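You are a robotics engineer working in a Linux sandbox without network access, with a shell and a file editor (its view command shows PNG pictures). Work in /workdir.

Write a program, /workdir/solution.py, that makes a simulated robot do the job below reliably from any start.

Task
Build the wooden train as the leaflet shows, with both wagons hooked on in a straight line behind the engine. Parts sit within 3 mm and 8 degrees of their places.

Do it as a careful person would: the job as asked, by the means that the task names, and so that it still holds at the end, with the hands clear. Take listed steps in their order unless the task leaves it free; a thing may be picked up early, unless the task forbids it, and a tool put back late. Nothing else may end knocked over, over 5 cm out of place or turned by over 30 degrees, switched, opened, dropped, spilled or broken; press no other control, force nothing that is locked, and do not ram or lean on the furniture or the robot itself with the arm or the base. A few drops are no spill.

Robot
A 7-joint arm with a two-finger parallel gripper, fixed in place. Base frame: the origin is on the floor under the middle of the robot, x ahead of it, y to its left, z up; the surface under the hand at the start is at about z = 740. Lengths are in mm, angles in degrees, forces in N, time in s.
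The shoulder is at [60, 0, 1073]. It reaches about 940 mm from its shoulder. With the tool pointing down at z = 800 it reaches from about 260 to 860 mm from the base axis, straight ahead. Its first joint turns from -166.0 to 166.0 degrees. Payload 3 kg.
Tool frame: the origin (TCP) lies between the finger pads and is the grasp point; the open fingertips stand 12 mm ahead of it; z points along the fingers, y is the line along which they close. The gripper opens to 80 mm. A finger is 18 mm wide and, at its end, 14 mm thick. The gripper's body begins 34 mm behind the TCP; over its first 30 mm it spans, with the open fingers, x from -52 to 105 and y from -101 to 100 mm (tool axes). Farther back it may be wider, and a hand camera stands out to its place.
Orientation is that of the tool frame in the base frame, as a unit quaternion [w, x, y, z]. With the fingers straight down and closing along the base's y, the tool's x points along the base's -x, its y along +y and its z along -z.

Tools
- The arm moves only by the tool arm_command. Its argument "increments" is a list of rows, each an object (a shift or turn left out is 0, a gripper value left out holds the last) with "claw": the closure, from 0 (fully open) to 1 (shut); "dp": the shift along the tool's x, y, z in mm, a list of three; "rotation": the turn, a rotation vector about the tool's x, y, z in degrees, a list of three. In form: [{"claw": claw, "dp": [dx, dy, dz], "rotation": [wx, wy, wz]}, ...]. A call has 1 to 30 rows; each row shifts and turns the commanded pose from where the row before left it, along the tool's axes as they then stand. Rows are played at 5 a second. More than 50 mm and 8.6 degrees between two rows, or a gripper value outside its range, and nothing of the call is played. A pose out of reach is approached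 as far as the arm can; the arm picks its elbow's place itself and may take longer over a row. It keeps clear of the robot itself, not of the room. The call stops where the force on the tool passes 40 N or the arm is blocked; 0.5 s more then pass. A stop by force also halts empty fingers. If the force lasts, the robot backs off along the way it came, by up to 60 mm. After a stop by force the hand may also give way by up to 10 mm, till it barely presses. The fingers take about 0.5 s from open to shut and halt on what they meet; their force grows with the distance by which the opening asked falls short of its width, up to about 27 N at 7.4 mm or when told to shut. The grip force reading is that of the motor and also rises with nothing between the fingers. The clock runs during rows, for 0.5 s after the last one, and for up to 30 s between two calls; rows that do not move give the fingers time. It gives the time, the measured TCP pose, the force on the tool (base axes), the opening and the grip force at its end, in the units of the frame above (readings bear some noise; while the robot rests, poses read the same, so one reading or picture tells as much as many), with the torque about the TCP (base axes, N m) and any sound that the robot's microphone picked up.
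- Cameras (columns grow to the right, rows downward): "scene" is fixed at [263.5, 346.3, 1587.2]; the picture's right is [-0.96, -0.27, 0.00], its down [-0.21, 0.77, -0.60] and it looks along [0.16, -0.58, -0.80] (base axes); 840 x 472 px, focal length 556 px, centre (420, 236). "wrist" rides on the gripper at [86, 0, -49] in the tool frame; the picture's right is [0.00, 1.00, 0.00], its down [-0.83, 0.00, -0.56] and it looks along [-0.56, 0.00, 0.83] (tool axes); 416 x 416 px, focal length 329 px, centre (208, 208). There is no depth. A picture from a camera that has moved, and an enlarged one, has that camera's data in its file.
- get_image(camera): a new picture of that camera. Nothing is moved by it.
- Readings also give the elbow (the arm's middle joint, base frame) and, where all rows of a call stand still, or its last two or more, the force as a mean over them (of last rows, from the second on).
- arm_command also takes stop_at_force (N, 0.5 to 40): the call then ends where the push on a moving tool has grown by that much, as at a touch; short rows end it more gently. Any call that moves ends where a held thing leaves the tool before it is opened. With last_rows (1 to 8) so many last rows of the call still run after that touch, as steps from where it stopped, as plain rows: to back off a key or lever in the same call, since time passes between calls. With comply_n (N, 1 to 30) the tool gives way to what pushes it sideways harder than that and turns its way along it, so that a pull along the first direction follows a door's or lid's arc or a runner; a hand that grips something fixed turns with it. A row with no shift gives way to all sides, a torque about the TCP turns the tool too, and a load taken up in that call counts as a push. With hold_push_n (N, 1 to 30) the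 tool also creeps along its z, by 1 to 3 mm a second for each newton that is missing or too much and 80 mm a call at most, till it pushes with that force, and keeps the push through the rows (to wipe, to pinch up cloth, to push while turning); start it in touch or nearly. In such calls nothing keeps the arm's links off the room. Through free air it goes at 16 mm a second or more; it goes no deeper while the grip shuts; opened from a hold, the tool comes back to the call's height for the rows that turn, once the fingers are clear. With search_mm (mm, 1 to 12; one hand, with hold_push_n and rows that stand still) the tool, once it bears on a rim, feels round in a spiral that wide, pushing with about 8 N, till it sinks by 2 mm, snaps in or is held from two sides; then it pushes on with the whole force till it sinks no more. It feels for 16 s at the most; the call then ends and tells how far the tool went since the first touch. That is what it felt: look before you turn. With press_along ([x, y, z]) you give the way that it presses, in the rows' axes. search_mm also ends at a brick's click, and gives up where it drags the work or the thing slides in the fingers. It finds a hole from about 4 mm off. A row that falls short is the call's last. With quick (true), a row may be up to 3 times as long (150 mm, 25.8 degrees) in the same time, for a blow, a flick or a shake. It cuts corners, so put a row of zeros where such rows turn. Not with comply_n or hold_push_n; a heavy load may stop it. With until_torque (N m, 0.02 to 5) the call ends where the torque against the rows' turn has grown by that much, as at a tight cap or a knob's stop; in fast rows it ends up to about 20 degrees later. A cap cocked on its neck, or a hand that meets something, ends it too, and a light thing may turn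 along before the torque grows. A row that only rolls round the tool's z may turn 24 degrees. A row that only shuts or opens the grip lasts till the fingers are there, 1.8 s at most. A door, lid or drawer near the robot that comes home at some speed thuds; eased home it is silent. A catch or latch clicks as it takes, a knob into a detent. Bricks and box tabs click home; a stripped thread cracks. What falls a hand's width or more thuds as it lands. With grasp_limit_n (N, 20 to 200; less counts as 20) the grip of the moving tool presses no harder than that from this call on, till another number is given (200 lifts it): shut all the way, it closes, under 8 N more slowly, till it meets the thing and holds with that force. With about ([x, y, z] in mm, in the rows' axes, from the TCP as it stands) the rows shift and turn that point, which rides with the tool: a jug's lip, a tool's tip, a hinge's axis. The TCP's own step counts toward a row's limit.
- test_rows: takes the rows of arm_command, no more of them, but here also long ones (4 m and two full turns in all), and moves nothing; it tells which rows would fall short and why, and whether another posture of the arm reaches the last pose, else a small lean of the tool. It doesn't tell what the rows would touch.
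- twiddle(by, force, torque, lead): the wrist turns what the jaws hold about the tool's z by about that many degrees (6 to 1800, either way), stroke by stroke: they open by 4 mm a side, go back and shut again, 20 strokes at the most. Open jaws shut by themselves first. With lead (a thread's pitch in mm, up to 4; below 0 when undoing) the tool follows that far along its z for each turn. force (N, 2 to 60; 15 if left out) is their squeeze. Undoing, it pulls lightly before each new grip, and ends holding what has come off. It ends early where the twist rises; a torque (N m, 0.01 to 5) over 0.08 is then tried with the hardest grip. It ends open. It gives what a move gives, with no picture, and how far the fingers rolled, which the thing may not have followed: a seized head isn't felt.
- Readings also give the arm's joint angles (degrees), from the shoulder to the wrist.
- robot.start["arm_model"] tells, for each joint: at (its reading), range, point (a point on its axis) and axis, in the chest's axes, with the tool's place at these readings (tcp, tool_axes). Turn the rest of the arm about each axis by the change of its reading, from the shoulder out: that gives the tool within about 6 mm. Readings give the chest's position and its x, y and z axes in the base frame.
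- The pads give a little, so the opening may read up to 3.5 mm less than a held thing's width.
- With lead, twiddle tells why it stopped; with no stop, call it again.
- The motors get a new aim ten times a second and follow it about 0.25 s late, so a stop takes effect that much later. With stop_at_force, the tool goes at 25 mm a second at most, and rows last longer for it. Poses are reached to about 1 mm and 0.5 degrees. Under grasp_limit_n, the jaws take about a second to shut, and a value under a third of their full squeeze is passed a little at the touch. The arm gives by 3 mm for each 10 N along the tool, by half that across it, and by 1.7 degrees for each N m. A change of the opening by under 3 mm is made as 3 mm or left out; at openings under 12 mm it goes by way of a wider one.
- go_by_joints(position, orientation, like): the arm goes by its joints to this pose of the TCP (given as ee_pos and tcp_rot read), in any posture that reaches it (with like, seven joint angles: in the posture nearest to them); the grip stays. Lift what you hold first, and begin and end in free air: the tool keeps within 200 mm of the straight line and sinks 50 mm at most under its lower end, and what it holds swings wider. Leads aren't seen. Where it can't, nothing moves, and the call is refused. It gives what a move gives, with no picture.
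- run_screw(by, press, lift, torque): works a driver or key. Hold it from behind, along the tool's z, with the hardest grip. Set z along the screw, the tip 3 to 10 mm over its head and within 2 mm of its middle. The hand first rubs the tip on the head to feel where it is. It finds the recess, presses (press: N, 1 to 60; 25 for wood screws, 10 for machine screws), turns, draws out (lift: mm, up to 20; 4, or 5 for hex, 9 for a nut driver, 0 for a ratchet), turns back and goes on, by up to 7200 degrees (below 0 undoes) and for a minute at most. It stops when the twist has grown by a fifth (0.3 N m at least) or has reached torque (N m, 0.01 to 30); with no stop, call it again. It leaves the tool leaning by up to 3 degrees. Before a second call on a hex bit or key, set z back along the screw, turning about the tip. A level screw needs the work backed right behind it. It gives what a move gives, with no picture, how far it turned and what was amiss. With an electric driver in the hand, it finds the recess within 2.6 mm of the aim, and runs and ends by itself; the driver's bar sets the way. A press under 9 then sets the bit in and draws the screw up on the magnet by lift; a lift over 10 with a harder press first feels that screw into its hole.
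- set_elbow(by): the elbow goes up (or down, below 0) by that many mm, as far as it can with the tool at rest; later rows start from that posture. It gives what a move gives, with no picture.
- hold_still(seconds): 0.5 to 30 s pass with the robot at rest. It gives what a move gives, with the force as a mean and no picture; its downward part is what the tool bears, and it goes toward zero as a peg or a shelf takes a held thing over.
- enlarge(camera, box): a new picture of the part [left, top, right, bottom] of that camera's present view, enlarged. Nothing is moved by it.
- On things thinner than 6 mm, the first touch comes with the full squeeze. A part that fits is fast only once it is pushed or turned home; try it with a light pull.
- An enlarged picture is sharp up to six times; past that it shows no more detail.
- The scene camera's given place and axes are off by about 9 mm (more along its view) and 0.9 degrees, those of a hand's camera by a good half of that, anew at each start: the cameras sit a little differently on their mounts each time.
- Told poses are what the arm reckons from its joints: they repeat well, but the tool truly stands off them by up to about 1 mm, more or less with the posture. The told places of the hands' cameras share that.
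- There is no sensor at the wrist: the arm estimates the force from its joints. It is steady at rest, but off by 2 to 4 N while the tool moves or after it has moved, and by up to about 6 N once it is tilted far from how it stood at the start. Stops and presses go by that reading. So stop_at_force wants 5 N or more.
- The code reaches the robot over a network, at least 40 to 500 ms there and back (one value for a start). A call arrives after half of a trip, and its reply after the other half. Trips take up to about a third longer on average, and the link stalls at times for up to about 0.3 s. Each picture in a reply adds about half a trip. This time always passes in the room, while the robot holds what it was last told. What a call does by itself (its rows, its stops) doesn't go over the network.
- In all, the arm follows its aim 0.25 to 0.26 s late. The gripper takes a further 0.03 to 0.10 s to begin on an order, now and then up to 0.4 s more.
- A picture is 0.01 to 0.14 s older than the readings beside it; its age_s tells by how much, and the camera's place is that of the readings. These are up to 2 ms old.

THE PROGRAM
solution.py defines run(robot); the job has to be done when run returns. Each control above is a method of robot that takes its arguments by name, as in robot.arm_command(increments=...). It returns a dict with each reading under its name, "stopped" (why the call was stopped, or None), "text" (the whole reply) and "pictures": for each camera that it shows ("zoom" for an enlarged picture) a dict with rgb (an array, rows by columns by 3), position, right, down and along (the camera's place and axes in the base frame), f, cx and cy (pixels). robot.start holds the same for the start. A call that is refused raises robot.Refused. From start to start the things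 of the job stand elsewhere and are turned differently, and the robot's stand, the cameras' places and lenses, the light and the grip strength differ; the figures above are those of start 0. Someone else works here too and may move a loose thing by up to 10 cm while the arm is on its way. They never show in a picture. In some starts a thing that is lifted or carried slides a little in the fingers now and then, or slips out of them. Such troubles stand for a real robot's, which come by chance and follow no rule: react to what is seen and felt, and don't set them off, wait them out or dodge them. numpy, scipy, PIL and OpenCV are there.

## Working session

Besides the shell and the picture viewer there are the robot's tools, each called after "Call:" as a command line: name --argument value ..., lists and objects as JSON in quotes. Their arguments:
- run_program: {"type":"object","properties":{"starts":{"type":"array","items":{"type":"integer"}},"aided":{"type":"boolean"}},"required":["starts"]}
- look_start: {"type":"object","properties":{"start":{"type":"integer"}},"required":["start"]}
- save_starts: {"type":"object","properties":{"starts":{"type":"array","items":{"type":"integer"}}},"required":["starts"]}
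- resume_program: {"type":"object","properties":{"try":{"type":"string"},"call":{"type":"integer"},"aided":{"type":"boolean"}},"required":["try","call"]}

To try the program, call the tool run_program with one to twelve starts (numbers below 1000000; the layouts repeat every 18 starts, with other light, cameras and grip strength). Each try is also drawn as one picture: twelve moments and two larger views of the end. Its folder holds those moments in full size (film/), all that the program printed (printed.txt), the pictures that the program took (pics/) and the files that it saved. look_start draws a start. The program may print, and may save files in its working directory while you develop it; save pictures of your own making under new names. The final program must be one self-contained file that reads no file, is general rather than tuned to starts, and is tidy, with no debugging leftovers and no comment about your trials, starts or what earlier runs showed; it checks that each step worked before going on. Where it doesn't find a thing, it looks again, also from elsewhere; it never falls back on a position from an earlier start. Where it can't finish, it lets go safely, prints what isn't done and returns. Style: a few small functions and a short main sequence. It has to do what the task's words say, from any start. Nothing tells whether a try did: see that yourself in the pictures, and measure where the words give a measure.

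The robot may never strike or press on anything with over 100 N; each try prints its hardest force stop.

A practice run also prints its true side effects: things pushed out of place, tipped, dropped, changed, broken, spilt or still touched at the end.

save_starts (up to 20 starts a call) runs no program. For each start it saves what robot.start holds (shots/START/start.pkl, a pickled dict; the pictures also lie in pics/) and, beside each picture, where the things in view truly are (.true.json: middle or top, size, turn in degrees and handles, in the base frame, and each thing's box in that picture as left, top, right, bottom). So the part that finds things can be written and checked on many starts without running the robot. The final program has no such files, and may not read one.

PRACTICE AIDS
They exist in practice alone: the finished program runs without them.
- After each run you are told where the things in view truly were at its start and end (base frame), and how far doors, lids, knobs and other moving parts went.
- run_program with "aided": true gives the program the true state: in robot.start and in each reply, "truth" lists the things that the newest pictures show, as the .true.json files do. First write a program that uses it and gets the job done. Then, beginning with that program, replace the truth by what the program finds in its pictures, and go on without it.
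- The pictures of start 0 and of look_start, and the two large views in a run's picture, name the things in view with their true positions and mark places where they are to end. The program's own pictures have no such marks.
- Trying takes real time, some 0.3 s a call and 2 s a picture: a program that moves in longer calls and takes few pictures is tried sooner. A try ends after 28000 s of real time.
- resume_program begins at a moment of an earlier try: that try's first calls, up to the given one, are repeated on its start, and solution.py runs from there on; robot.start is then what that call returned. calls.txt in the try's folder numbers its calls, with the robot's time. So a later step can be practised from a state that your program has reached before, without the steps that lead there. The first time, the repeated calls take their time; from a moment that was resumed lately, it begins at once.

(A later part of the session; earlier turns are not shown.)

```bash
cd /workdir && cat src/40_arm.py src/50_plan.py
```

```text
# ---------------------------------------------------------------- the arm

FLANGE, LINK = 207.0, 88.0  # from the TCP back to the last joint, and from there to the wrist
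LEEWAY = 3.0  # how far a move under way may pass the limits that a plan has to keep


def polar(point):
    """Azimuth and distance of a point about the arm's first joint."""
    x, y = point[:2] - SHOULDER[:2]
    return np.degrees(np.arctan2(y, x)), np.hypot(x, y)


def hand_pose(azimuth, radius, z, roll=0.0, lean_out=0.0, lean_aside=0.0):
    """A tool pose in polar terms. At roll 0 the camera is on the side of the base."""
    return (shift(*SHOULDER[:2]) @ spin(z=azimuth) @ pose((radius, 0, z), (lean_aside, -lean_out, 0))
            @ spin(z=roll) @ spin(y=180))


def hand_terms(T):
    """The inverse of hand_pose."""
    azimuth, radius = polar(T[:3, 3])
    local = spin(z=-azimuth) @ T @ spin(y=180)
    axis = np.cross((0, 0, 1), local[:3, 2])
    lean = unit(axis) * np.degrees(np.arctan2(norm(axis), local[2, 2]))
    roll = wrap(heading(spin(*-lean) @ local) - 45) + 45
    return np.array([azimuth, radius, T[2, 3], roll, -lean[1], lean[0]])


def posture(T):
    """Joint angles with the elbow on top, and the wrist's place as seen from the shoulder."""
    x, y, z = T[:3, :3].T
    flange = wrist = T[:3, 3] - FLANGE * z - SHOULDER
    upper, lower = 326.6, 392.8
    for _ in range(4):
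        span, out = norm(wrist), unit(wrist * (1, 1, 0))
        rise = np.arcsin(wrist[2] / span)
        beta, gamma = (np.arccos(np.clip((a * a + span ** 2 - b * b) / (2 * a * span), -1, 1))
                       for a, b in ((upper, lower), (lower, upper)))
        pitch = rise - gamma - np.radians(12.1)
        forearm = np.cos(pitch) * out + np.sin(pitch) * UP
        under, left = np.sin(pitch) * out - np.cos(pitch) * UP, np.array([-out[1], out[0], 0])
        way = -1 if z @ under < -abs(z @ left) else 1
        swivel = np.arctan2(way * z @ left, max(way * z @ under, 0.2 - abs(z @ left)))
        hinge = np.cos(swivel) * left - np.sin(swivel) * under
        turn = np.arctan2(-hinge @ x, hinge @ y)
        wrist = flange + LINK * (np.cos(turn) * x + np.sin(turn) * y)
    joints = np.degrees([np.arctan2(wrist[1], wrist[0]), -rise - beta, 0, beta + gamma, swivel,
                         way * np.arccos(forearm @ z), -turn]) + (0, 75.4, 0, 26.7, 0, 0, 0)
    joints[6] = wrap(joints[6] + 45) - 45
    return joints, wrist


def strain(T, leeway=0.0):
    """0 for an easy pose, rising toward the arm's limits, infinite beyond them."""
    joints, wrist = posture(T)
    span, roll, swivel = norm(wrist), abs(joints[6] + 45), abs(joints[4])
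    if max(span - 718, joints[3] - 169, (swivel - 85) / 5, -20 - joints[5], roll - 156,
           (between(T[:3, 2], -UP) - 63.5) / 2) > leeway:
        return np.inf
    return sum(max(0, excess) for excess in (span - 685, joints[3] - 160, (swivel - 45) / 2,
                                             -joints[5], (roll - 120) / 5))


def paced(route, length, angle, speed):
    """Poses of route(0..1), one a row, with a soft start and end; speed is in mm a row."""
    rows = max(length / speed, angle / min(7.5, speed / 3), 1)
    ramp_rows = int(min(2, rows / 2))
    steps = np.r_[np.arange(1, ramp_rows + 1), np.full(int(np.ceil(rows)) - ramp_rows, ramp_rows + 1),
                  np.arange(ramp_rows, 0, -1)]
    return [route(s) for s in np.cumsum(steps) / steps.sum()]


def line(a, b, speed=40):
    step = twist(inv(a) @ b)
    return paced(lambda s: a @ pose(s * step[:3], s * step[3:]), norm(step[:3]), norm(step[3:]), speed)


def arc(a, b, speed=40):
    """Like line, but round the base, so that the wrist's roll stays within its range."""
    start, step = hand_terms(a), hand_terms(b) - hand_terms(a)
    length = norm([np.radians(step[0]) * max(start[1], start[1] + step[1]), step[1], step[2]])
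    angle = norm([abs(step[0] + step[3]) + 0.3 * abs(step[0]), *step[4:]])
    return paced(lambda s: hand_pose(*(start + s * step)), length, 1.1 * angle, speed)


class Arm:
    """The robot's controls, in terms of tool poses; `aim` is the commanded pose."""

    def __init__(self, robot):
        self.robot, self.opening, self.adrift = robot, 80.0, False
        self.read(robot.start)
        self.aim = self.tool

    def read(self, reply):
        w, x, y, z = reply['tcp_rot']
        self.tool = pose(reply['ee_pos'], Rotation.from_quat([x, y, z, w]).as_rotvec(degrees=True))
        self.reply, self.width = reply, reply['grip_width']
        return reply.get('stopped')

    def follow(self, poses, rest=0, **options):
        """Play the poses; returns why the arm stopped early, if it did."""
        pairs = list(zip([self.aim] + poses, poses))
        steps = [twist(inv(a) @ b) for a, b in pairs]
        rows = [{'dp': s[:3].tolist(), 'rotation': s[3:].tolist()} for s in steps] + [{}] * rest
        self.aim = poses[-1]
        for chunk in np.array_split(rows, -(-len(rows) // 30)):
            stopped = self.read(self.robot.arm_command(increments=list(chunk), **options))
            if stopped:
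                way = [T for a, b in pairs for T in line(a, b, 0.3)]
                self.aim, self.adrift = min(way, key=lambda T: sum(differ(T, self.tool))), True
                return stopped
        return None

    def catch_up(self, T):
        """Reckon from the pose T at which the tool rests, if that is not where it was sent."""
        if differ(self.aim, T)[0] > 1.6:
            self.aim, self.adrift = T, True

    def move(self, T, speed=40, rest=0, **options):
        return self.follow(line(self.aim, T, speed), rest, **options)

    def rub(self, way, force):
        """Go that way in touch with something, and keep pressing on it."""
        poses = [self.aim] * 3 + line(self.aim, shift(*way) @ self.aim, 4)
        stopped = self.follow(poses, hold_push_n=force)
        self.aim, self.adrift = self.tool, True
        return stopped

    def jump(self, T):
        """Go to a pose in free air by the joints, ending with the elbow on top."""
        x, y, z, w = Rotation.from_matrix(T[:3, :3]).as_quat().tolist()
        try:
            stopped = self.read(self.robot.go_by_joints(
                position=T[:3, 3].tolist(), orientation=[w, x, y, z], like=posture(T)[0].tolist()))
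        except self.robot.Refused:
            return self.follow(arc(self.aim, T), rest=1)
        self.aim, self.adrift = self.tool if stopped else T, bool(stopped)
        return stopped

    def jaws(self, opening, rest=0):
        self.opening = float(np.clip(opening, 0, 80))
        self.read(self.robot.arm_command(increments=[{'claw': 1 - self.opening / 80}] + [{}] * rest))

    def picture(self):
        return self.robot.get_image(camera='wrist')['pictures']['wrist']


# ---------------------------------------------------------------- room and reach

Move = namedtuple('Move', 'cost thing grasp start goal')
NO_MOVE = Move(np.inf, None, None, None, None)


class Thing:
    """A part or vehicle; `load` lists (part, seat) of what it bears, `grasp` how it is held.

    It is `loose` till it is in its place, and `perched` if it stands askew above that place.
    """

    def __init__(self, name, kind, T=None):
        self.name, self.kind, self.shape, self.pose = name, kind, kind.shape, T
        self.load, self.grasp, self.loose = [], None, bool(kind.grips) and name != 'engine'
        self.perched = False

    @property
    def body(self):
        return self.shape, self.pose

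    def bear(self, load):
        self.load = load
        self.shape = self.kind.shape.joined([(part.shape, seat) for part, seat in load])


def cloud(bodies):
    return np.vstack([apply(T, shape.skin) for shape, T in bodies]).astype(np.float32)


def gaps(points, T, boxes, enough=25.0):
    """For boxes given in the frame T, the distance (up to `enough`) to the nearest point."""
    found = np.full(len(boxes), float(enough))
    for i, (low, high) in enumerate(boxes):
        middle, half = apply(T, (low + high) / 2), (high - low) / 2
        extent = np.abs(T[:3, :3]) @ (half + enough)
        near = points[points[:, 2] > middle[2] - extent[2]]
        near = near[np.abs(near[:, 0] - middle[0]) < extent[0]]
        near = near[np.abs(near[:, 1] - middle[1]) < extent[1]]
        found[i] = (np.abs((near - middle) @ T[:3, :3]) - half).max(1).min(initial=enough)
    return found


def lowest(T, boxes):
    """The height of the boxes' lowest corner."""
    return min(apply(T, boxes.mean(1))[:, 2] - np.ptp(boxes, axis=1) @ np.abs(T[2, :3]) / 2)


def around(points, T, reach=330):
    return points[norm(points[:, :2] - T[:2, 3], axis=1) < reach]


def room(points, T, boxes, enough):
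    """Like gaps, for the hand's boxes and the arm's wrist."""
    wrist = apply(inv(T), SHOULDER + posture(T)[1]) + np.array([[[-55] * 3, [55] * 3]])
    return gaps(points, T, np.vstack([boxes, wrist]), enough)


class Grasp:
    """A way to hold a thing: the tool's pose in the thing's frame, and the jaws' widths.

    With a width of 0 the fingers are shut, and drag the thing by its top.
    """

    def __init__(self, tool, width, cost=0.0):
        self.tool, self.width, self.cost = tool, width, cost
        self.opening = min(width + 13, 80) if width else 0
        self.boxes = hand_boxes(self.opening)

    def bother(self, T, points, leeway=0.0):
        """The cost of using the grasp on the thing at T, among these obstacles."""
        tool = T @ self.tool
        if lowest(tool, self.boxes) < TABLE + 1.5 - leeway:
            return np.inf
        cost = max(strain(tool, leeway), strain(raised(tool, 60), leeway))
        if np.isfinite(cost):
            free = room(points, tool, self.boxes, 12)
            cost += np.sum(100 / free - 100 / 12) if free.min() > 2 - leeway / 2 else np.inf
        return cost


def upright_grasps(kind):
    for (point, azimuths, width, cost), tilt in product(kind.grips, TILTS):
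        for azimuth in azimuths if kind.turn else (0,):
            tool = pose(point, (0, 0, azimuth)) @ spin(y=180 + tilt)
            yield Grasp(tool @ shift(z=np.clip((30 - abs(tilt)) / 1.5, -10, 0)), width, cost + abs(tilt))


def fallen_grasps(kind, rest):
    """Grasps by which a fallen thing can be raised, and rough ones to get it out of a corner."""
    lying, heights = kind.rests[rest], kind.falls[rest - 1][1]
    for azimuth, width in sorted({(a, grip[2]) for grip in kind.grips for a in grip[1]}):
        if abs(spin(z=azimuth)[:3, 1] @ lying[2, :3]) < 0.05:
            for z, tilt in product(heights, range(-180, 180, 3)):
                tool = pose((0, 0, z), (0, 0, azimuth)) @ spin(y=180 + tilt) @ shift(z=-4)
                lean = between((lying @ tool)[:3, 2], -UP)
                if lean < 60:
                    yield Grasp(tool, width, (lean + abs(tilt) + z - heights[0]) / 2)
    for azimuth, tilt in product(ACROSS + ALONG if kind.turn else AROUND, (0, 20, -20, 42)):
        low, high = bounds(kind.shape, spin(z=-azimuth) @ lying)[0]
        middle = (*(low + high)[:2] / 2, max(14, high[2] - 22))
        if high[1] - low[1] < 70:
            tool = inv(lying) @ spin(z=azimuth) @ pose(middle, (0, 180 + tilt, 0))
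            yield Grasp(tool, high[1] - low[1], 100 + abs(tilt))


@lru_cache(maxsize=None)
def grasps(kind, shape, rest):
    """The ways to hold a thing that lies in a rest, with the hand clear of it and of the table."""
    found, lying = [], kind.rests[rest]
    for grasp in fallen_grasps(kind, rest) if rest else upright_grasps(kind):
        lack = max(0, 2 - lowest(lying @ grasp.tool, grasp.boxes))
        grasp.tool = shift(*lack * lying[2, :3]) @ grasp.tool
        if lack < 4 and gaps(shape.skin, grasp.tool, grasp.boxes, 2).min() > 1.5:
            found.append(grasp)
    return found


@lru_cache(maxsize=None)
def drags(kind, shape, rest):
    """The ways to set the shut fingers on top of a thing that lies in a rest."""
    lying = kind.rests[rest]
    body = [c for paint, c in zip(shape.colours, shape.corners) if paint == kind.colour]
    top = *apply(lying, np.vstack(body).mean(0))[:2], bounds(shape, lying)[0, 1, 2]
    return [Grasp(inv(lying) @ pose(top, (0, 0, roll)) @ spin(y=180 + tilt) @ shift(-tilt / 5, 0, -12),
                  0, abs(tilt) / 2)
            for tilt, roll in product((0, 12, -12, 24, -24), range(0, 360, 30))]


def alike(kind, T):
    """The turns of a pose about the vertical that make no difference to a thing."""
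    angles = range(0, 360, 360 if kind.rest(T) else kind.turn or 15)
    return [pose(T[:3, 3], (0, 0, angle)) @ shift(*-T[:3, 3]) @ T
            for angle in (kind.entry if kind.entry and T[2, 3] > TABLE + 50 else angles)]


def best_move(thing, goal, points):
    """The cheapest way to move a thing to a goal among obstacles; with no goal, to pick it up."""
    kind = thing.kind
    if thing.grasp:
        goals = alike(kind, thing.pose if goal is None else goal)
        costs = [0 if goal is None else thing.grasp.bother(T, points, LEEWAY - 1) for T in goals]
        return Move(min(costs), thing, thing.grasp, thing.pose, goals[np.argmin(costs)])
    rest, here, best = kind.rest(thing.pose), around(points, thing.pose), NO_MOVE
    start = thing.pose if thing.perched else kind.grounded(thing.pose)
    starts = [start] if kind.turn or rest else [start @ spin(z=turn) for turn in AROUND]
    goals, there = (starts, None) if goal is None else (alike(kind, goal), around(points, goal))
    for grasp in sorted(grasps(kind, thing.shape, rest), key=lambda grasp: grasp.cost):
        if grasp.cost >= best.cost or lowest(goals[0] @ grasp.tool, grasp.boxes) < TABLE:
            continue
        costs = np.array([[grasp.cost + grasp.bother(T, here)] for T in starts])
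        if goal is not None and costs.min() < best.cost:
            first, last = ([hand_terms(T @ grasp.tool)[3] for T in Ts] for Ts in (starts, goals))
            costs = costs + [grasp.bother(T, there) for T in goals]
            costs += np.abs(np.subtract.outer(first, last)) / 60
        i, j = np.unravel_index(costs.argmin(), costs.shape)
        if costs[i, j] < best.cost:
            best = Move(costs[i, j], thing, grasp, starts[i], goals[j])
    return best


def stances(thing):
    """Ways to let go of a thing over the origin, with their costs; upright is best.

    Where the hand can't turn a fallen thing all the way, it may be let go a little short. As a
    last resort, a held thing is put down as it hangs from the upright hand.
    """
    kind, up = thing.kind, thing.pose[2, :3]
    if thing.grasp:
        hanging = spin(y=180) @ inv(thing.grasp.tool)
        yield 500, landed(thing.shape, shift(*-hanging[:3, 3]) @ hanging)
    for rest in kind.rests[:1 if up[2] > 0.9 else None]:
        if rest[2, 2] < -0.2 and rest is not kind.rests[kind.rest(thing.pose)]:
            continue
        axis, cost = np.cross(rest[2, :3], up), 200 * (1 - rest[2, 2]) ** 2
        for share in (0, 0.5, 1) if norm(axis) > 0.4 else (0,):
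            leaning = rest @ spin(*-share * (kind.lean if rest[2, 2] > 0.9 else 14) * unit(axis))
            yield cost + 20 * share, landed(thing.shape, leaning)


def turns(kind, stance):
    """The headings worth trying for a thing that is put down in a stance."""
    return range(0, 360 if kind.rest(stance) else max(kind.turn, 1), 45)


def aloft(T, z):
    """A pose raised to the height z, or as near to it as the arm gets."""
    lack = z - T[2, 3]
    while lack > 0 and np.isinf(strain(raised(T, lack))):
        lack -= 5
    return raised(T, max(lack, 0))


def route(start, end, points, boxes):
    """Poses from one place to another: up, round the base at the least clear height, and down."""
    ends = hand_terms(start), hand_terms(end)
    ways = sorted(product((2000, 560, 430), range(0, 331, 30)), key=lambda w: w[1] + 6e4 / w[0])
    for least, (radius, rise) in product((15, 6), ways):
        z = max(start[2, 3], end[2, 3]) + rise
        first, last = aloft(start, z), aloft(end, z)
        inner = [hand_pose(t[0], radius, z, *t[3:]) for t in ends if t[1] > radius]
        corners = [first] + inner + [last]
        level = [T for p, q in zip(corners, corners[1:]) if not np.allclose(p, q) for T in arc(p, q)]
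        if z < 1150 and all(np.isfinite(strain(T, LEEWAY)) and room(points, T, boxes, least).min() >= least
                            for T in level):
            up, down = ([] if np.allclose(p, q) else line(p, q) for p, q in ((start, first), (last, end)))
            return up + level + down or [end]
    raise NoWay('no clear way for the hand')


class Layout:
    """Where everything is, and what to move next."""

    def __init__(self):
        self.kinds, self.things, self.area, self.placed = catalogue(), [], None, {}
        self.unchecked = []
        self.missing = [Thing(name, kind) for name, kind in self.kinds.items()
                        for _ in range(max(1, [step[0] for step in STEPS].count(name)))]
        self.fixtures = [(Shape([('white', lathe([(105, 0), (105, 450)]))]), shift(60, 0, TABLE))]

    @property
    def todo(self):
        return [step for step in range(len(STEPS)) if step not in self.placed]

    def attach(self, step, thing, carrier):
        """Note that a step is done, which is yet to be checked."""
        seat = shift(*STEPS[step][2])
        self.placed[step], thing.loose, thing.pose = thing, False, carrier.pose @ seat
        if thing.kind.turn < 360:
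            carrier.bear(carrier.load + [(thing, seat)])
            self.things.remove(thing)
        self.doubt(carrier)

    def doubt(self, *vehicles):
        self.unchecked += [vehicle for vehicle in vehicles if vehicle not in self.unchecked]

    def detach(self, thing, carrier):
        """Note that a part is not in its seat after all."""
        self.placed = {step: part for step, part in self.placed.items() if part is not thing}
        carrier.bear([entry for entry in carrier.load if entry[0] is not thing])
        thing.loose = True
        self.missing.append(thing)

    def named(self, name):
        return [thing for thing in self.things if thing.name == name]

    def lose(self, thing):
        """Note that a thing is not where it was thought to be."""
        if thing.perched:
            return self.try_seat(thing)
        self.things.remove(thing)
        self.missing.append(thing)
        if thing.load:
            self.doubt(thing)

    def try_seat(self, thing):
        """Take a part to be in its seat, till a look at the vehicle tells better."""
        step = next(step for step in self.todo if STEPS[step][0] == thing.name)
        thing.perched = False
        self.attach(step, thing, next(t for t in self.things + self.missing if t.name == STEPS[step][1]))

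    def found(self, thing, T, perched=False):
        thing.pose, thing.perched = T, perched
        self.missing.remove(thing)
        self.things.append(thing)

    def bodies(self, *but):
        return self.fixtures + [t.body for t in self.things if t not in but and not t.grasp]

    def seat(self, step):
        """Where the part of a step belongs, as the train stands now."""
        _, carrier, place, _ = STEPS[step]
        if self.named(carrier)[0].loose:
            return self.seat([s[0] for s in STEPS].index(carrier)) @ shift(*place)
        return self.named(carrier)[0].pose @ shift(*place)

    def coming(self, until):
        """The bodies that the train gains before a step."""
        return [(self.kinds[STEPS[step][0]].shape, self.seat(step)) for step in self.todo if step < until]

    def next_move(self):
        """The move that does the next step, or one that makes room for it; and which it is."""
        step = self.todo[0]
        goal = self.seat(step)
        part = min(self.named(STEPS[step][0]), key=lambda t: norm(t.pose[:2, 3] - goal[:2, 3]))
        move = best_move(part, goal, cloud(self.bodies(part)))
        for parking in self.preparations(part, step, move.cost):
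            if parking.thing:
                return parking, False
        if not move.thing:
            raise Trouble(f'no way to move the {part.name}')
        return move, True

    def preparations(self, part, step, cost):
        """Moves that are due before a step, or that would make it cost less."""
        goal, loose = self.seat(step), [thing for thing in self.things if thing.loose]
        now, new = self.bodies(*loose), self.coming(step + 1)
        for thing in loose:
            if thing is not part and norm(thing.pose[:2, 3] - goal[:2, 3]) < 250:
                before, after = (best_move(thing, None, cloud(b)).cost for b in (now, now + new))
                covered = gaps(cloud([thing.body]), goal, bounds(part.shape))[0] < 12
                if covered or after > max(40, before + 20):
                    yield self.parking(thing)
                    yield self.dragging(thing)
        fallen = part.kind.rest(part.pose) > 0
        if fallen and (cost > 100 or any(part.kind.rocks)):
            yield self.parking(part)
        if cost > 50:
            yield self.clearing(part, goal, cost - 30)
        if not fallen and np.isinf(cost):
            yield self.parking(part)
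        if np.isinf(cost):
            yield self.dragging(part)

    def clearing(self, thing, goal, limit, depth=0):
        """The parking of a loose thing without which a move would cost less than the limit."""
        others = [t for t in self.things if t.loose and t is not thing]
        move = best_move(thing, goal, cloud(self.bodies(thing, *others)))
        if move.cost >= limit or not others:
            return NO_MOVE
        ends = move.start, move.goal
        other = max(others, key=lambda t: sum(move.grasp.bother(T, cloud([t.body])) for T in ends))
        hand = hand_shape(round(move.grasp.opening), None)
        return self.parking(other, [(hand, T @ move.grasp.tool) for T in ends], depth)

    def outside(self, places):
        """How far places lie outside the area that is known to be table."""
        return (places @ self.area.equations[:, :2].T + self.area.equations[:, 2]).max(1)

    def spots(self, thing, reserved):
        """Free places on the table within easy reach, away from the train that is to come and
        from other reserved bodies; the best first."""
        low, high = self.area.min_bound, self.area.max_bound
        grid = np.array(list(product(*(np.arange(a, b, 15) for a, b in zip(low, high)))))
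        size = norm(thing.shape.skin[:, :2], axis=1).max()
        clouds = cloud(self.bodies(thing)), cloud(self.coming(len(STEPS)) + list(reserved))
        others, train = (cKDTree(points[points[:, 2] < TABLE + 100][::3, :2]).query(grid)[0] - size
                         for points in clouds)
        radius, way = norm(grid - SHOULDER[:2], axis=1), norm(grid - thing.pose[:2, 3], axis=1)
        berth = 140 if thing.kind.rest(thing.pose) else 60
        cost = (np.maximum(0, berth - others) + np.maximum(0, 90 - train) / 2 + way / 20
                + np.maximum(0, np.abs(radius - 500) - 140) / 2)
        cost[(self.outside(grid) > -size) | (others < 15) | (train < 25)] = np.inf
        while np.isfinite(cost.min()):
            best = grid[cost.argmin()]
            cost[norm(grid - best, axis=1) < berth / 2] = np.inf
            yield best

    def dragging(self, thing):
        """A drag along the table that gets a thing away from what it lies against."""
        kind, best = thing.kind, NO_MOVE
        if thing.perched:
            return best
        start, rest = kind.grounded(thing.pose), kind.rest(thing.pose)
        points = around(cloud(self.bodies(thing)), start, 450)
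        tree, edge = cKDTree(points), max(self.outside(start[None, :2, 3])[0], -20) + 5

        def berth(T):
            return min(40, tree.query(apply(T, thing.shape.skin), distance_upper_bound=40)[0].min())

        for turn in range(0, 360, 180 if rest and not kind.turn else 45):
            way = (start @ inv(kind.rests[rest]) @ spin(z=turn))[:3, 0]
            path = [shift(*length * way) @ start for length in range(0, 121, 15)]
            berths = [berth(T) for T in path]
            for grasp in drags(kind, thing.shape, rest):
                bother = 0
                for i, T in enumerate(path):
                    if (bother > best.cost or berths[i] < min(berths[0], 4) - 2
                            or self.outside(T[None, :2, 3])[0] > edge):
                        break
                    bother = max(bother, grasp.cost + grasp.bother(T, points))
                    cost = bother + 5 * i + 4 * (40 - berths[i])
                    if i > 1 and cost < best.cost:
                        best = Move(cost, thing, grasp, start, T)
        return best

    def sequel(self, thing, goal, points):
        """The cost of what comes after putting a thing down: seating it, or else raising it."""
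        parked = Thing(thing.name, thing.kind, thing.kind.grounded(goal))
        if thing.kind.rest(goal) == 0:
            step = max(i for i, s in enumerate(STEPS) if s[0] == thing.name)
            later = cloud(self.bodies(*[t for t in self.things if t.loose]) + self.coming(step))
            return min(300, best_move(parked, self.seat(step), later).cost)
        place = pose((*goal[:2, 3], TABLE), (0, 0, polar(goal[:3, 3])[0]))
        costs = (best_move(parked, place @ spin(z=turn) @ stance, points).cost
                 for _, stance in stances(parked) if 0.3 < stance[2, 2] - parked.pose[2, 2] < 1.3
                 for turn in turns(thing.kind, stance))
        return 300 + next(filter(np.isfinite, costs), 700)

    def parking(self, thing, reserved=(), depth=0):
        """A move to a free place from which the thing can later go to its seat."""
        points, best = cloud(self.bodies(thing)), NO_MOVE
        lifting = best_move(thing, None, points).cost
        if lifting > 90 and depth < 3:
            best = self.clearing(thing, None, lifting - 40, depth + 1)
        if best.thing or np.isinf(lifting):
            return best
        least, spots = np.inf, list(islice(self.spots(thing, reserved), 8))
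        choices = [(toll + 12 * rank, pose((*spot, TABLE), (0, 0, polar(spot)[0] + turn)) @ stance)
                   for (toll, stance), (rank, spot) in product(stances(thing), enumerate(spots))
                   for turn in turns(thing.kind, stance)]
        moves = ((toll, best_move(thing, goal, points))
                 for toll, goal in sorted(choices, key=lambda choice: choice[0]) if toll + 70 < least)
        for toll, move in islice(((toll, move) for toll, move in moves if move.cost < np.inf), 25):
            cost = toll + move.cost
            cost += self.sequel(thing, move.goal, points) if cost < least else 0
            if cost < least and (cost < 1000 + toll or thing.grasp):
                best, least = move, cost
        return best
```

```bash
cd /workdir && cat src/60_eyes.py
```

```text
# ---------------------------------------------------------------- keeping track of things

class Hand:
    """The arm with its camera and what it holds, moving among the things of a layout."""

    def __init__(self, robot):
        self.arm, self.layout = Arm(robot), Layout()
        self.sample = robot.start['pictures']['wrist']
        self.mount = inv(self.arm.tool) @ View(self.sample).told
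        self.correction, self.tint = np.eye(4), None
        self.held, self.anchor, self.unsure = None, None, False
        overview = View(robot.start['pictures']['scene'])
        self.middle = polar(overview.ground(overview.centre))[0]

    @property
    def hold(self):
        """The held thing's pose in the tool frame."""
        return inv(self.held.grasp.tool)

    def view(self, picture, width):
        view = View(picture, self.correction, tint=self.tint)
        view.tool = view.told @ inv(self.mount)
        view.cover = [(hand_shape(round(width)), view.tool)]
        if self.held:
            self.measure_hold(view)
            view.cover.append(self.held.body)
        return view

    def look(self):
        return self.view(self.arm.picture(), self.arm.width)

    def take(self, thing, grasp):
        """Shut the fingers on a thing."""
        self.arm.jaws(0)
        width = self.arm.width
        if not 4 < width < grasp.width + 6:
            self.arm.jaws(grasp.opening)
            raise Trouble(f'the fingers missed the {thing.name}')
        self.held, self.anchor, self.unsure = thing, inv(self.arm.tool) @ thing.pose, False
        self.anchor[1, 3] = inv(grasp.tool)[1, 3]
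        thing.grasp = Grasp(inv(self.anchor), grasp.width if width > grasp.width - 5 else width)
        thing.perched = False

    @property
    def dropped(self):
        return self.held and self.arm.width < 0.6 * self.held.grasp.width

    def measure_hold(self, view):
        """Measure how the held thing sits in the fingers: as it was taken, unless it has slid."""
        held, blockers = self.held, self.layout.bodies()
        if self.dropped:
            raise Trouble(f'the {held.name} has left the fingers')
        held.pose = view.tool @ self.hold
        shown, bare = (visible_edges(*held.body, view, bodies)[1] for bodies in (blockers, []))
        if shown < (0.6 if held.shape.radius > 30 else 0.9) * bare:
            return
        axes = spin(z=heading(spin(z=-90) @ view.tool @ spin(z=90)))

        def attempt(x, z, turn, spread):
            start = shift(*axes[:3, :3] @ (x, 0, z)) @ view.tool @ spin(y=turn) @ self.anchor
            T, support, _ = fit(held.shape, start, [view], blockers, spread, axes,
                                (4, 3, 2, 1.5, 1, 0.7, 0.7))
            return support - 0.002 * (abs(x) + abs(z) + abs(turn)), T

        support, T = attempt(0, 0, 0, (0.1, 1, 0.5, 0.3, 0.3, 1))
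        if support < 0.7 or max(differ(view.tool @ self.anchor, T)) > 2:
            slid, there = max((attempt(*start, (0.3, 1, 3, 0.5, 4, 1)) for start in
                               product((0, 6, -6), (0, -6, -12), (0, 10, -10))), key=lambda a: a[0])
            if slid > 0.5 and (slid > support + 0.08 or max(differ(view.tool @ self.anchor, T)) > 2):
                support, T, self.anchor = slid, there, inv(view.tool) @ there
        self.unsure = support < 0.5
        if not self.unsure:
            held.pose, held.grasp = T, Grasp(inv(T) @ view.tool, held.grasp.width)

    def let_go(self):
        """Open the fingers; they stay close round a part that may rock, till it has settled."""
        if any(self.held.kind.rocks):
            self.arm.jaws(self.held.grasp.width + 7, rest=8)
        self.arm.jaws(self.held.grasp.opening)
        self.held.grasp = self.held = None

    def boxes(self):
        """The hand and what it holds."""
        boxes = hand_boxes(max(self.arm.width, self.arm.opening))
        return np.vstack([boxes, bounds(self.held.shape, self.hold)]) if self.held else boxes

    def fits(self, T, least):
        clear = room(cloud(self.layout.bodies()), T, self.boxes(), least).min() >= least
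        return clear and np.isfinite(strain(T))

    def check(self, stopped):
        if stopped:
            raise Trouble(f'the arm stopped: {stopped}')

    def travel(self, T):
        way = route(self.arm.aim, T, cloud(self.layout.bodies()), self.boxes())
        self.check(self.arm.follow(way, rest=1))
        if self.arm.adrift or abs(self.arm.reply['joint angles'][2]) > 25:
            self.check(self.arm.jump(T))

    def close_in(self, T):
        """Go to a pose near by: straight if that is free, else across first and then down."""
        start, level = self.arm.aim, raised(T, self.arm.aim[2, 3] - T[2, 3])
        direct = line(start, T, 25)
        free = level[2, 3] < T[2, 3] + 30 or all(self.fits(step, 5) for step in direct[:-2])
        self.check(self.arm.follow(direct if free else line(start, level) + line(level, T, 25), rest=1))

    def rise(self, height):
        """Go straight up till the hand and what it holds are that high above the table."""
        start = self.arm.aim
        end = aloft(start, start[2, 3] + TABLE + height - lowest(start, self.boxes()))
        if end[2, 3] > start[2, 3] + 5:
            self.check(self.arm.move(end, 20))

    def viewpoint(self, point, distance, roll, lean):
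        """The tool pose from which the camera looks at a point, leaning about the fingers' line."""
        T = hand_pose(*polar(point), point[2], roll) @ spin(y=lean)
        return T @ shift(*-apply(self.mount, (0, 0, distance)))

    def sight(self, thing, T):
        """The share of a thing's edges that the camera would see with the tool at T."""
        view = View(self.sample)
        view.pose, view.cover = T @ self.mount @ self.correction, [(hand_shape(round(self.arm.width)), T)]
        view.cover += [(self.held.shape, T @ self.hold)] if self.held else []
        return visible_edges(*thing.body, view, self.layout.bodies(thing))[1]

    def vantage(self, thing, T):
        """A free tool pose not far over T from which a thing shows well."""
        forward, toward = (unit(v * (1, 1, 0)) for v in (-T[:3, 0], thing.pose[:3, 3] - T[:3, 3]))
        offsets = [35 * forward, 0 * forward, 70 * forward] + [d * toward for d in (60, 110, 160)]
        stands = [raised(shift(*offset) @ T, rise) for rise in (65, 110) for offset in offsets]
        merits = [min(self.sight(thing, stand), 0.6) - differ(stand, T)[0] / 1500 - 0.002 * i
                  if self.fits(stand, 15) else -9 for i, stand in enumerate(stands)]
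        return stands[np.argmax(merits)]

    def look_at(self, point, count, stands):
        """Views of a point from the first few of the stands (roll, lean, distance) that are free."""
        views = []
        for roll, lean, distance in stands:
            T = self.viewpoint(point, distance, roll, lean)
            if len(views) < count and lowest(T, self.boxes()) > TABLE + 100 and self.fits(T, 25):
                with suppress(NoWay):
                    self.travel(T)
                    views.append(self.look())
        return views

    def locate(self, thing, views):
        """Measure where a thing is, near to where it was."""
        blockers = self.layout.bodies(thing)
        if thing.perched:
            score, T = presence(thing, thing.pose, views, blockers, (1, 1, 0.5, 1, 1, 1))
        else:
            score, T = standing(thing, views, blockers)
        if score is not None and score < 0.52:
            self.layout.lose(thing)
            raise Trouble(f'the {thing.name} is not where it was')
        thing.pose = T

    def watch(self, view):
        """See that no loose thing has come to stand near the hand. Black may be a shadow."""
        layout = self.layout
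        colours = {thing.kind.colour for thing in layout.things if thing.loose} - {'black'}
        for place in strangers(view, colours, layout.bodies()) if colours else ():
            near = norm(place[:2] - view.tool[:2, 3]) < 170 and layout.outside(place[None, :2])[0] < 0
            if near and norm(cloud(layout.fixtures)[:, :2] - place[:2], axis=1).min() > 25:
                raise Trouble('something is in the way')

    def seats(self, carrier):
        """For each part of a vehicle: the part, its seat, and the bodies that may hide it."""
        bodies = self.layout.bodies(carrier) + [(carrier.kind.shape, carrier.pose)]
        return [(part, carrier.pose @ seat,
                 bodies + [(p.shape, carrier.pose @ s) for p, s in carrier.load if p is not part])
                for part, seat in carrier.load]

    def in_order(self, carrier, view):
        """Does the view leave no doubt about those parts of a vehicle that it shows?"""
        scores = [at_home(part, seat, [view], others) for part, seat, others in self.seats(carrier)]
        return all(score is None or score > 0.6 for score in scores)

    def inspect(self, carrier):
        """Measure a vehicle from several sides, and see that its parts sit in their seats."""
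        side = heading(carrier.pose) - polar(carrier.pose[:3, 3])[0] + 90
        rolls = sorted(((side + turn + 135) % 360 - 135 for turn in (0, 180, 50, 230, -50, 130)),
                       key=lambda roll: abs(np.sin(np.radians(roll - side))))
        views = self.look_at(apply(carrier.pose, (0, 0, 50)), 3,
                             [(roll, lean, 210) for lean in (0, 25) for roll in rolls])
        self.locate(carrier, views or [self.look()])
        self.layout.unchecked.remove(carrier)
        for part, seat, others in self.seats(carrier):
            T = whereabouts(part, seat, views, others)
            if T is not seat:
                self.layout.detach(part, carrier)
                if T is not None:
                    self.layout.found(part, T, perched=True)

    def sweep(self, span):
        """Pictures of the table from high up, in two arcs round the base."""
        side, pictures = (1 if polar(self.arm.aim[:3, 3])[0] < self.middle else -1), []
        for radius, lean, step, way in ((400, -30, 25, side), (620, -14, 15, -side)):
            for azimuth in np.linspace(-span, span, 1 + round(2 * span / step)):
                T = hand_pose(self.middle + way * azimuth, radius, 1060, 0, lean)
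                if self.arm.aim[2, 3] < 1000:
                    self.travel(T)
                else:
                    self.check(self.arm.jump(T))
                pictures.append((self.arm.picture(), self.arm.width))
        if self.tint is None:
            self.tint = commonest_tint([picture for picture, _ in pictures])
        return [self.view(*entry) for entry in pictures]

    def calibrate(self, engine, survey):
        """Look at the engine from all sides to learn where the camera truly sits on the hand."""
        fixtures, views, poses = self.layout.fixtures, [], []
        for stand in ((-80, 0, 200), (-20, 25, 260), (40, 0, 160), (100, -15, 220), (170, 15, 200),
                      (0, -10, 170), (70, 25, 200), (-60, 20, 170), (20, 15, 200), (130, 25, 240)):
            for view in self.look_at(apply(engine.pose, (0, 0, 40)), len(views) < 5, [stand]):
                rough = [T for T in guesses(engine, np.eye(4), view, open_pixels(view, fixtures))
                         if max(differ(T, engine.pose)) < 30]
                fits = [fit(engine.shape, T, [view], [], (5, 5, 3, 1, 1, 4), reaches=(7, 5, 4, 3, 2))
                        for T in rough + [engine.pose]]
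                T, support, _ = max(fits, key=lambda entry: entry[1])
                if support > 0.7:
                    views, poses = views + [view], poses + [T]
        if len(views) < 3:
            raise Trouble('the engine does not show from close by')
        T, correction, miss = reconcile(engine.shape, poses, views)
        if miss > 4:
            raise Trouble('the views of the engine disagree')
        engine.pose, self.correction = calibrate(engine.shape, T, correction, views, fixtures)
        for view in survey:
            view.pose = view.told @ self.correction
        return views

    def spot(self, thing, views, rests, hints=()):
        """Note where a missing thing is, if the views show it."""
        found = find(thing, views, self.layout.bodies(), rests, hints)
        if found and found[0][0] > 0.55:
            self.layout.found(thing, found[0][1])
        return thing not in self.layout.missing

    def close_up(self, thing, place):
        stands = [(roll, lean, 170 + thing.shape.radius + back)
                  for back, lean, roll in product((0, 100), (5, 25, -15), (0, 90, -80, 170))]
        return self.look_at(place, 3, stands) or [self.look()]

    def search(self, thing, views):
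        """Look from close by at the places where the views seem to show a missing thing."""
        rests = thing.kind.rests
        leads = [T for score, T in find(thing, views, self.layout.bodies(), rests) if score > 0.45]
        for _ in range(2):
            if leads:
                place = apply(leads[0], thing.shape.centre)
                if self.spot(thing, self.close_up(thing, place), rests, leads[:1]):
                    return
                leads = [T for T in leads if norm(apply(T, thing.shape.centre) - place) > 40]

    def search_aloft(self, thing, views):
        """Look for a missing round part on top of the other things."""
        blockers = self.layout.bodies()
        places = cloud([t.body for t in self.layout.things if not t.grasp]) + 11 * UP
        peak = colour_peak(thing.kind.colour, places, views, blockers)
        fits = askew(thing, places[norm(places - peak, axis=1) < 40], self.close_up(thing, peak), blockers)
        score, T = max(fits, key=lambda entry: entry[0], default=(0, None))
        if score > 0.6:
            self.layout.found(thing, T, perched=True)

    def survey(self, span):
        """Find the leaflet and the parts."""
        self.layout = layout = Layout()
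        views = self.sweep(span)
        layout.fixtures.append((leaflet(), find_leaflet(leaflet(), views)[0]))
        if not self.spot(layout.missing[0], views, [np.eye(4)]):
            raise Trouble('cannot find the engine')
        views += self.calibrate(layout.things[0], views)
        stand = find_leaflet(leaflet(), views)[0]
        layout.fixtures[-1] = leaflet(5), stand
        for thing in list(layout.missing):
            self.spot(thing, views, [np.eye(4)])
        corners = apply(stand, [(0, -210, 0), (0, 210, 0)])
        layout.area = ConvexHull(np.vstack([cloud([t.body for t in layout.things]), corners])[:, :2])

    def review(self, point):
        """Look round a point, and then farther afield, till every part is accounted for."""
        layout, views = self.layout, []
        for span in (0, 45, 75):
            views += self.sweep(span) if span else self.look_at(point, 3, (
                (0, 15, 340), (70, 20, 340), (-70, 20, 340), (0, 0, 340), (140, 30, 340)))
            for thing in [t for t in layout.things if t is not self.held]:
                blockers = layout.bodies(thing)
                frees = [open_pixels(view, blockers) for view in views]
                score, shown = likeness(thing.kind.colour, *thing.body, views, frees, blockers)
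                if thing.perched or shown > 0.5 and score < 0.55:
                    layout.lose(thing)
            for thing in list(layout.missing):
                self.search(thing, views)
                if span and thing in layout.missing and thing.kind.turn == 0:
                    self.search_aloft(thing, views)
            if not any(thing.kind.grips for thing in layout.missing):
                return
        raise Trouble(f'cannot find: {", ".join(thing.name for thing in layout.missing)}')
```

```bash
cd /workdir && cat src/70_job.py
```

```text
# ---------------------------------------------------------------- the job

def approach(hand, mark, place, wary):
    """Bring the tool to place(), which follows the mark as it is measured in each new picture."""
    views = []
    for _ in range(4):
        views.append(hand.look())
        if mark and hand.sight(mark, hand.arm.tool) > 0.25:
            before = mark.pose
            hand.locate(mark, views[:1] + views[1:][-1:])
            if max(differ(before, mark.pose)) > 8:
                raise Trouble(f'the {mark.name} has moved')
        if wary and len(views) == 1:
            hand.watch(views[0])
        hand.arm.catch_up(views[-1].tool)
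        distance, angle = differ(hand.arm.aim, place())
        if distance < 2 and angle < 1.5:
            break
        hand.close_in(place())
    return place()


def descend(arm, above, depth):
    """Go straight down from a pose close by, till a touch; returns the way that was left."""
    arm.follow([above] + line(above, raised(above, -depth), 4), stop_at_force=7)
    return arm.aim[2, 3] - above[2, 3] + depth


def reach(hand, move, wary, beyond=0):
    """Bring the fingers down to a thing, and on by `beyond` or till they touch it."""
    thing, grasp = move.thing, move.grasp
    thing.pose = move.start
    over = bounds(*thing.body)[0, 1, 2] - (thing.pose @ grasp.tool)[2, 3] + 24

    def place():
        return raised(thing.pose @ grasp.tool, over)

    grasp.cost += 10
    hand.arm.jaws(grasp.opening)
    hand.travel(raised(place(), 55))
    if descend(hand.arm, approach(hand, thing, place, wary), over + beyond) > beyond + 2.5:
        raise Trouble(f'the fingers met something on their way down to the {thing.name}')


def pick(hand, move, wary):
    thing = move.thing
    reach(hand, move, wary)
    out = unit(UP + (thing.kind.rest(thing.pose) == 0) * thing.pose[:3, 2])
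    hand.take(thing, move.grasp)
    hand.check(hand.arm.move(shift(*45 * out) @ hand.arm.aim, 20, rest=1))
    hand.look()
    move.grasp.cost -= 10 * (not hand.unsure)


def drag(hand, move, wary):
    """Press lightly on a thing, and slide it to where the fingers get round it."""
    reach(hand, move, wary, 5)
    hand.layout.lose(move.thing)
    hand.check(hand.arm.rub(move.goal[:3, 3] - move.start[:3, 3], 5))


def lower(hand, mark, goal, entry, press, wary):
    """Put the held thing down at goal(), from `entry` above it; True if it got there."""
    above = approach(hand, mark, lambda: raised(goal(), entry + 6) @ inv(hand.hold), wary)
    if mark and (hand.unsure or np.isinf(hand.held.grasp.bother(goal(), cloud(hand.layout.bodies()), LEEWAY))):
        raise Trouble(f'the {hand.held.name} has slid too far in the fingers')
    descend(hand.arm, above, entry + 6 + press)
    hand.look()
    return hand.held.pose[2, 3] - goal()[2, 3] < 2.5


def release(hand, rise):
    hand.let_go()
    hand.check(hand.arm.move(raised(hand.arm.aim, rise), 25, rest=1))


def park(hand, goal, wary):
    thing = hand.held
    hand.travel(raised(goal, 60) @ inv(hand.hold))
    if not (lower(hand, None, lambda: goal, 14, 3, wary) or hand.unsure):
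        raise Trouble(f'the {thing.name} met something on its way down to the table')
    release(hand, 80)
    hand.locate(thing, [hand.look()])


def mount(hand, goal, wary):
    layout, thing, step = hand.layout, hand.held, hand.layout.todo[0]
    _, name, place, entry = STEPS[step]
    carrier = layout.named(name)[0]
    seat = inv(carrier.pose) @ goal
    press = 0.5 if thing.kind.turn < 360 and abs(place[0]) > 50 else 4
    hand.travel(hand.vantage(carrier, raised(goal, entry + 6) @ inv(hand.hold)))
    for attempt in range(3):
        if lower(hand, carrier, lambda: carrier.pose @ seat, entry, press, wary and not attempt):
            break
        gap = hand.held.pose[2, 3] - goal[2, 3]
        hand.check(hand.arm.move(raised(hand.arm.aim, entry + 25 - gap), 10, rest=1))
    else:
        raise Trouble(f'the {thing.name} does not go into its seat')
    layout.attach(step, thing, carrier)
    release(hand, entry + 55)
    view = hand.look()
    hand.locate(thing if thing.kind.turn == 360 else carrier, [view])
    if not any(thing.kind.rocks) and hand.in_order(carrier, view):
        layout.unchecked.remove(carrier)


def advance(hand, wary):
    """Put the next part on the train, or move one that is in the way."""
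    layout = hand.layout
    if hand.held:
        move, final = layout.parking(hand.held), False
        if not move.thing:
            raise Trouble(f'no place to put the {hand.held.name} down')
    else:
        move, final = layout.next_move()
        if not move.grasp.width:
            return drag(hand, move, wary)
        pick(hand, move, wary)
    (mount if final else park)(hand, move.goal, wary)
    if not layout.todo:
        layout.doubt(*[thing for thing in layout.things if thing.load])


def recover(hand):
    """Get clear after a trouble, and see where things are now."""
    layout, place, held = hand.layout, np.r_[hand.arm.tool[:2, 3], TABLE], hand.held
    hand.rise(110)
    if hand.dropped:
        hand.let_go()
        seat = layout.seat(layout.todo[0])
        held.perched = (held.name == STEPS[layout.todo[0]][0] and held.kind.turn < 360
                        and norm(seat[:2, 3] - place[:2]) < 60)
        layout.lose(held)
    if not hand.held:
        hand.arm.jaws(80)
    hand.review(place)


def give_up(hand):
    """Put down what is held, and say what is not done."""
    for _ in range(3):
        try:
            if hand.held:
                recover(hand) if hand.dropped else advance(hand, False)
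        except Trouble:
            hand.rise(110)
    print('Not done:', ', '.join(STEPS[step][0] for step in hand.layout.todo) or 'the last check')


def run(robot):
    hand, setbacks, troubled, wary = Hand(robot), 0, False, True
    for _ in range(200):
        layout = hand.layout
        try:
            if layout.area is None:
                hand.survey(45 + 15 * min(setbacks, 2))
            elif troubled or any(thing.kind.grips for thing in layout.missing):
                recover(hand)
            elif layout.unchecked and not hand.held:
                hand.inspect(layout.unchecked[0])
            elif layout.todo:
                step = layout.todo[0]
                advance(hand, wary)
                wary = wary or step in layout.placed
            else:
                break
            troubled = False
        except Trouble:
            setbacks, troubled, wary = setbacks + 1, True, False
            if setbacks > 30:
                break
    if troubled or hand.layout.todo:
        give_up(hand)
    hand.rise(150)
```

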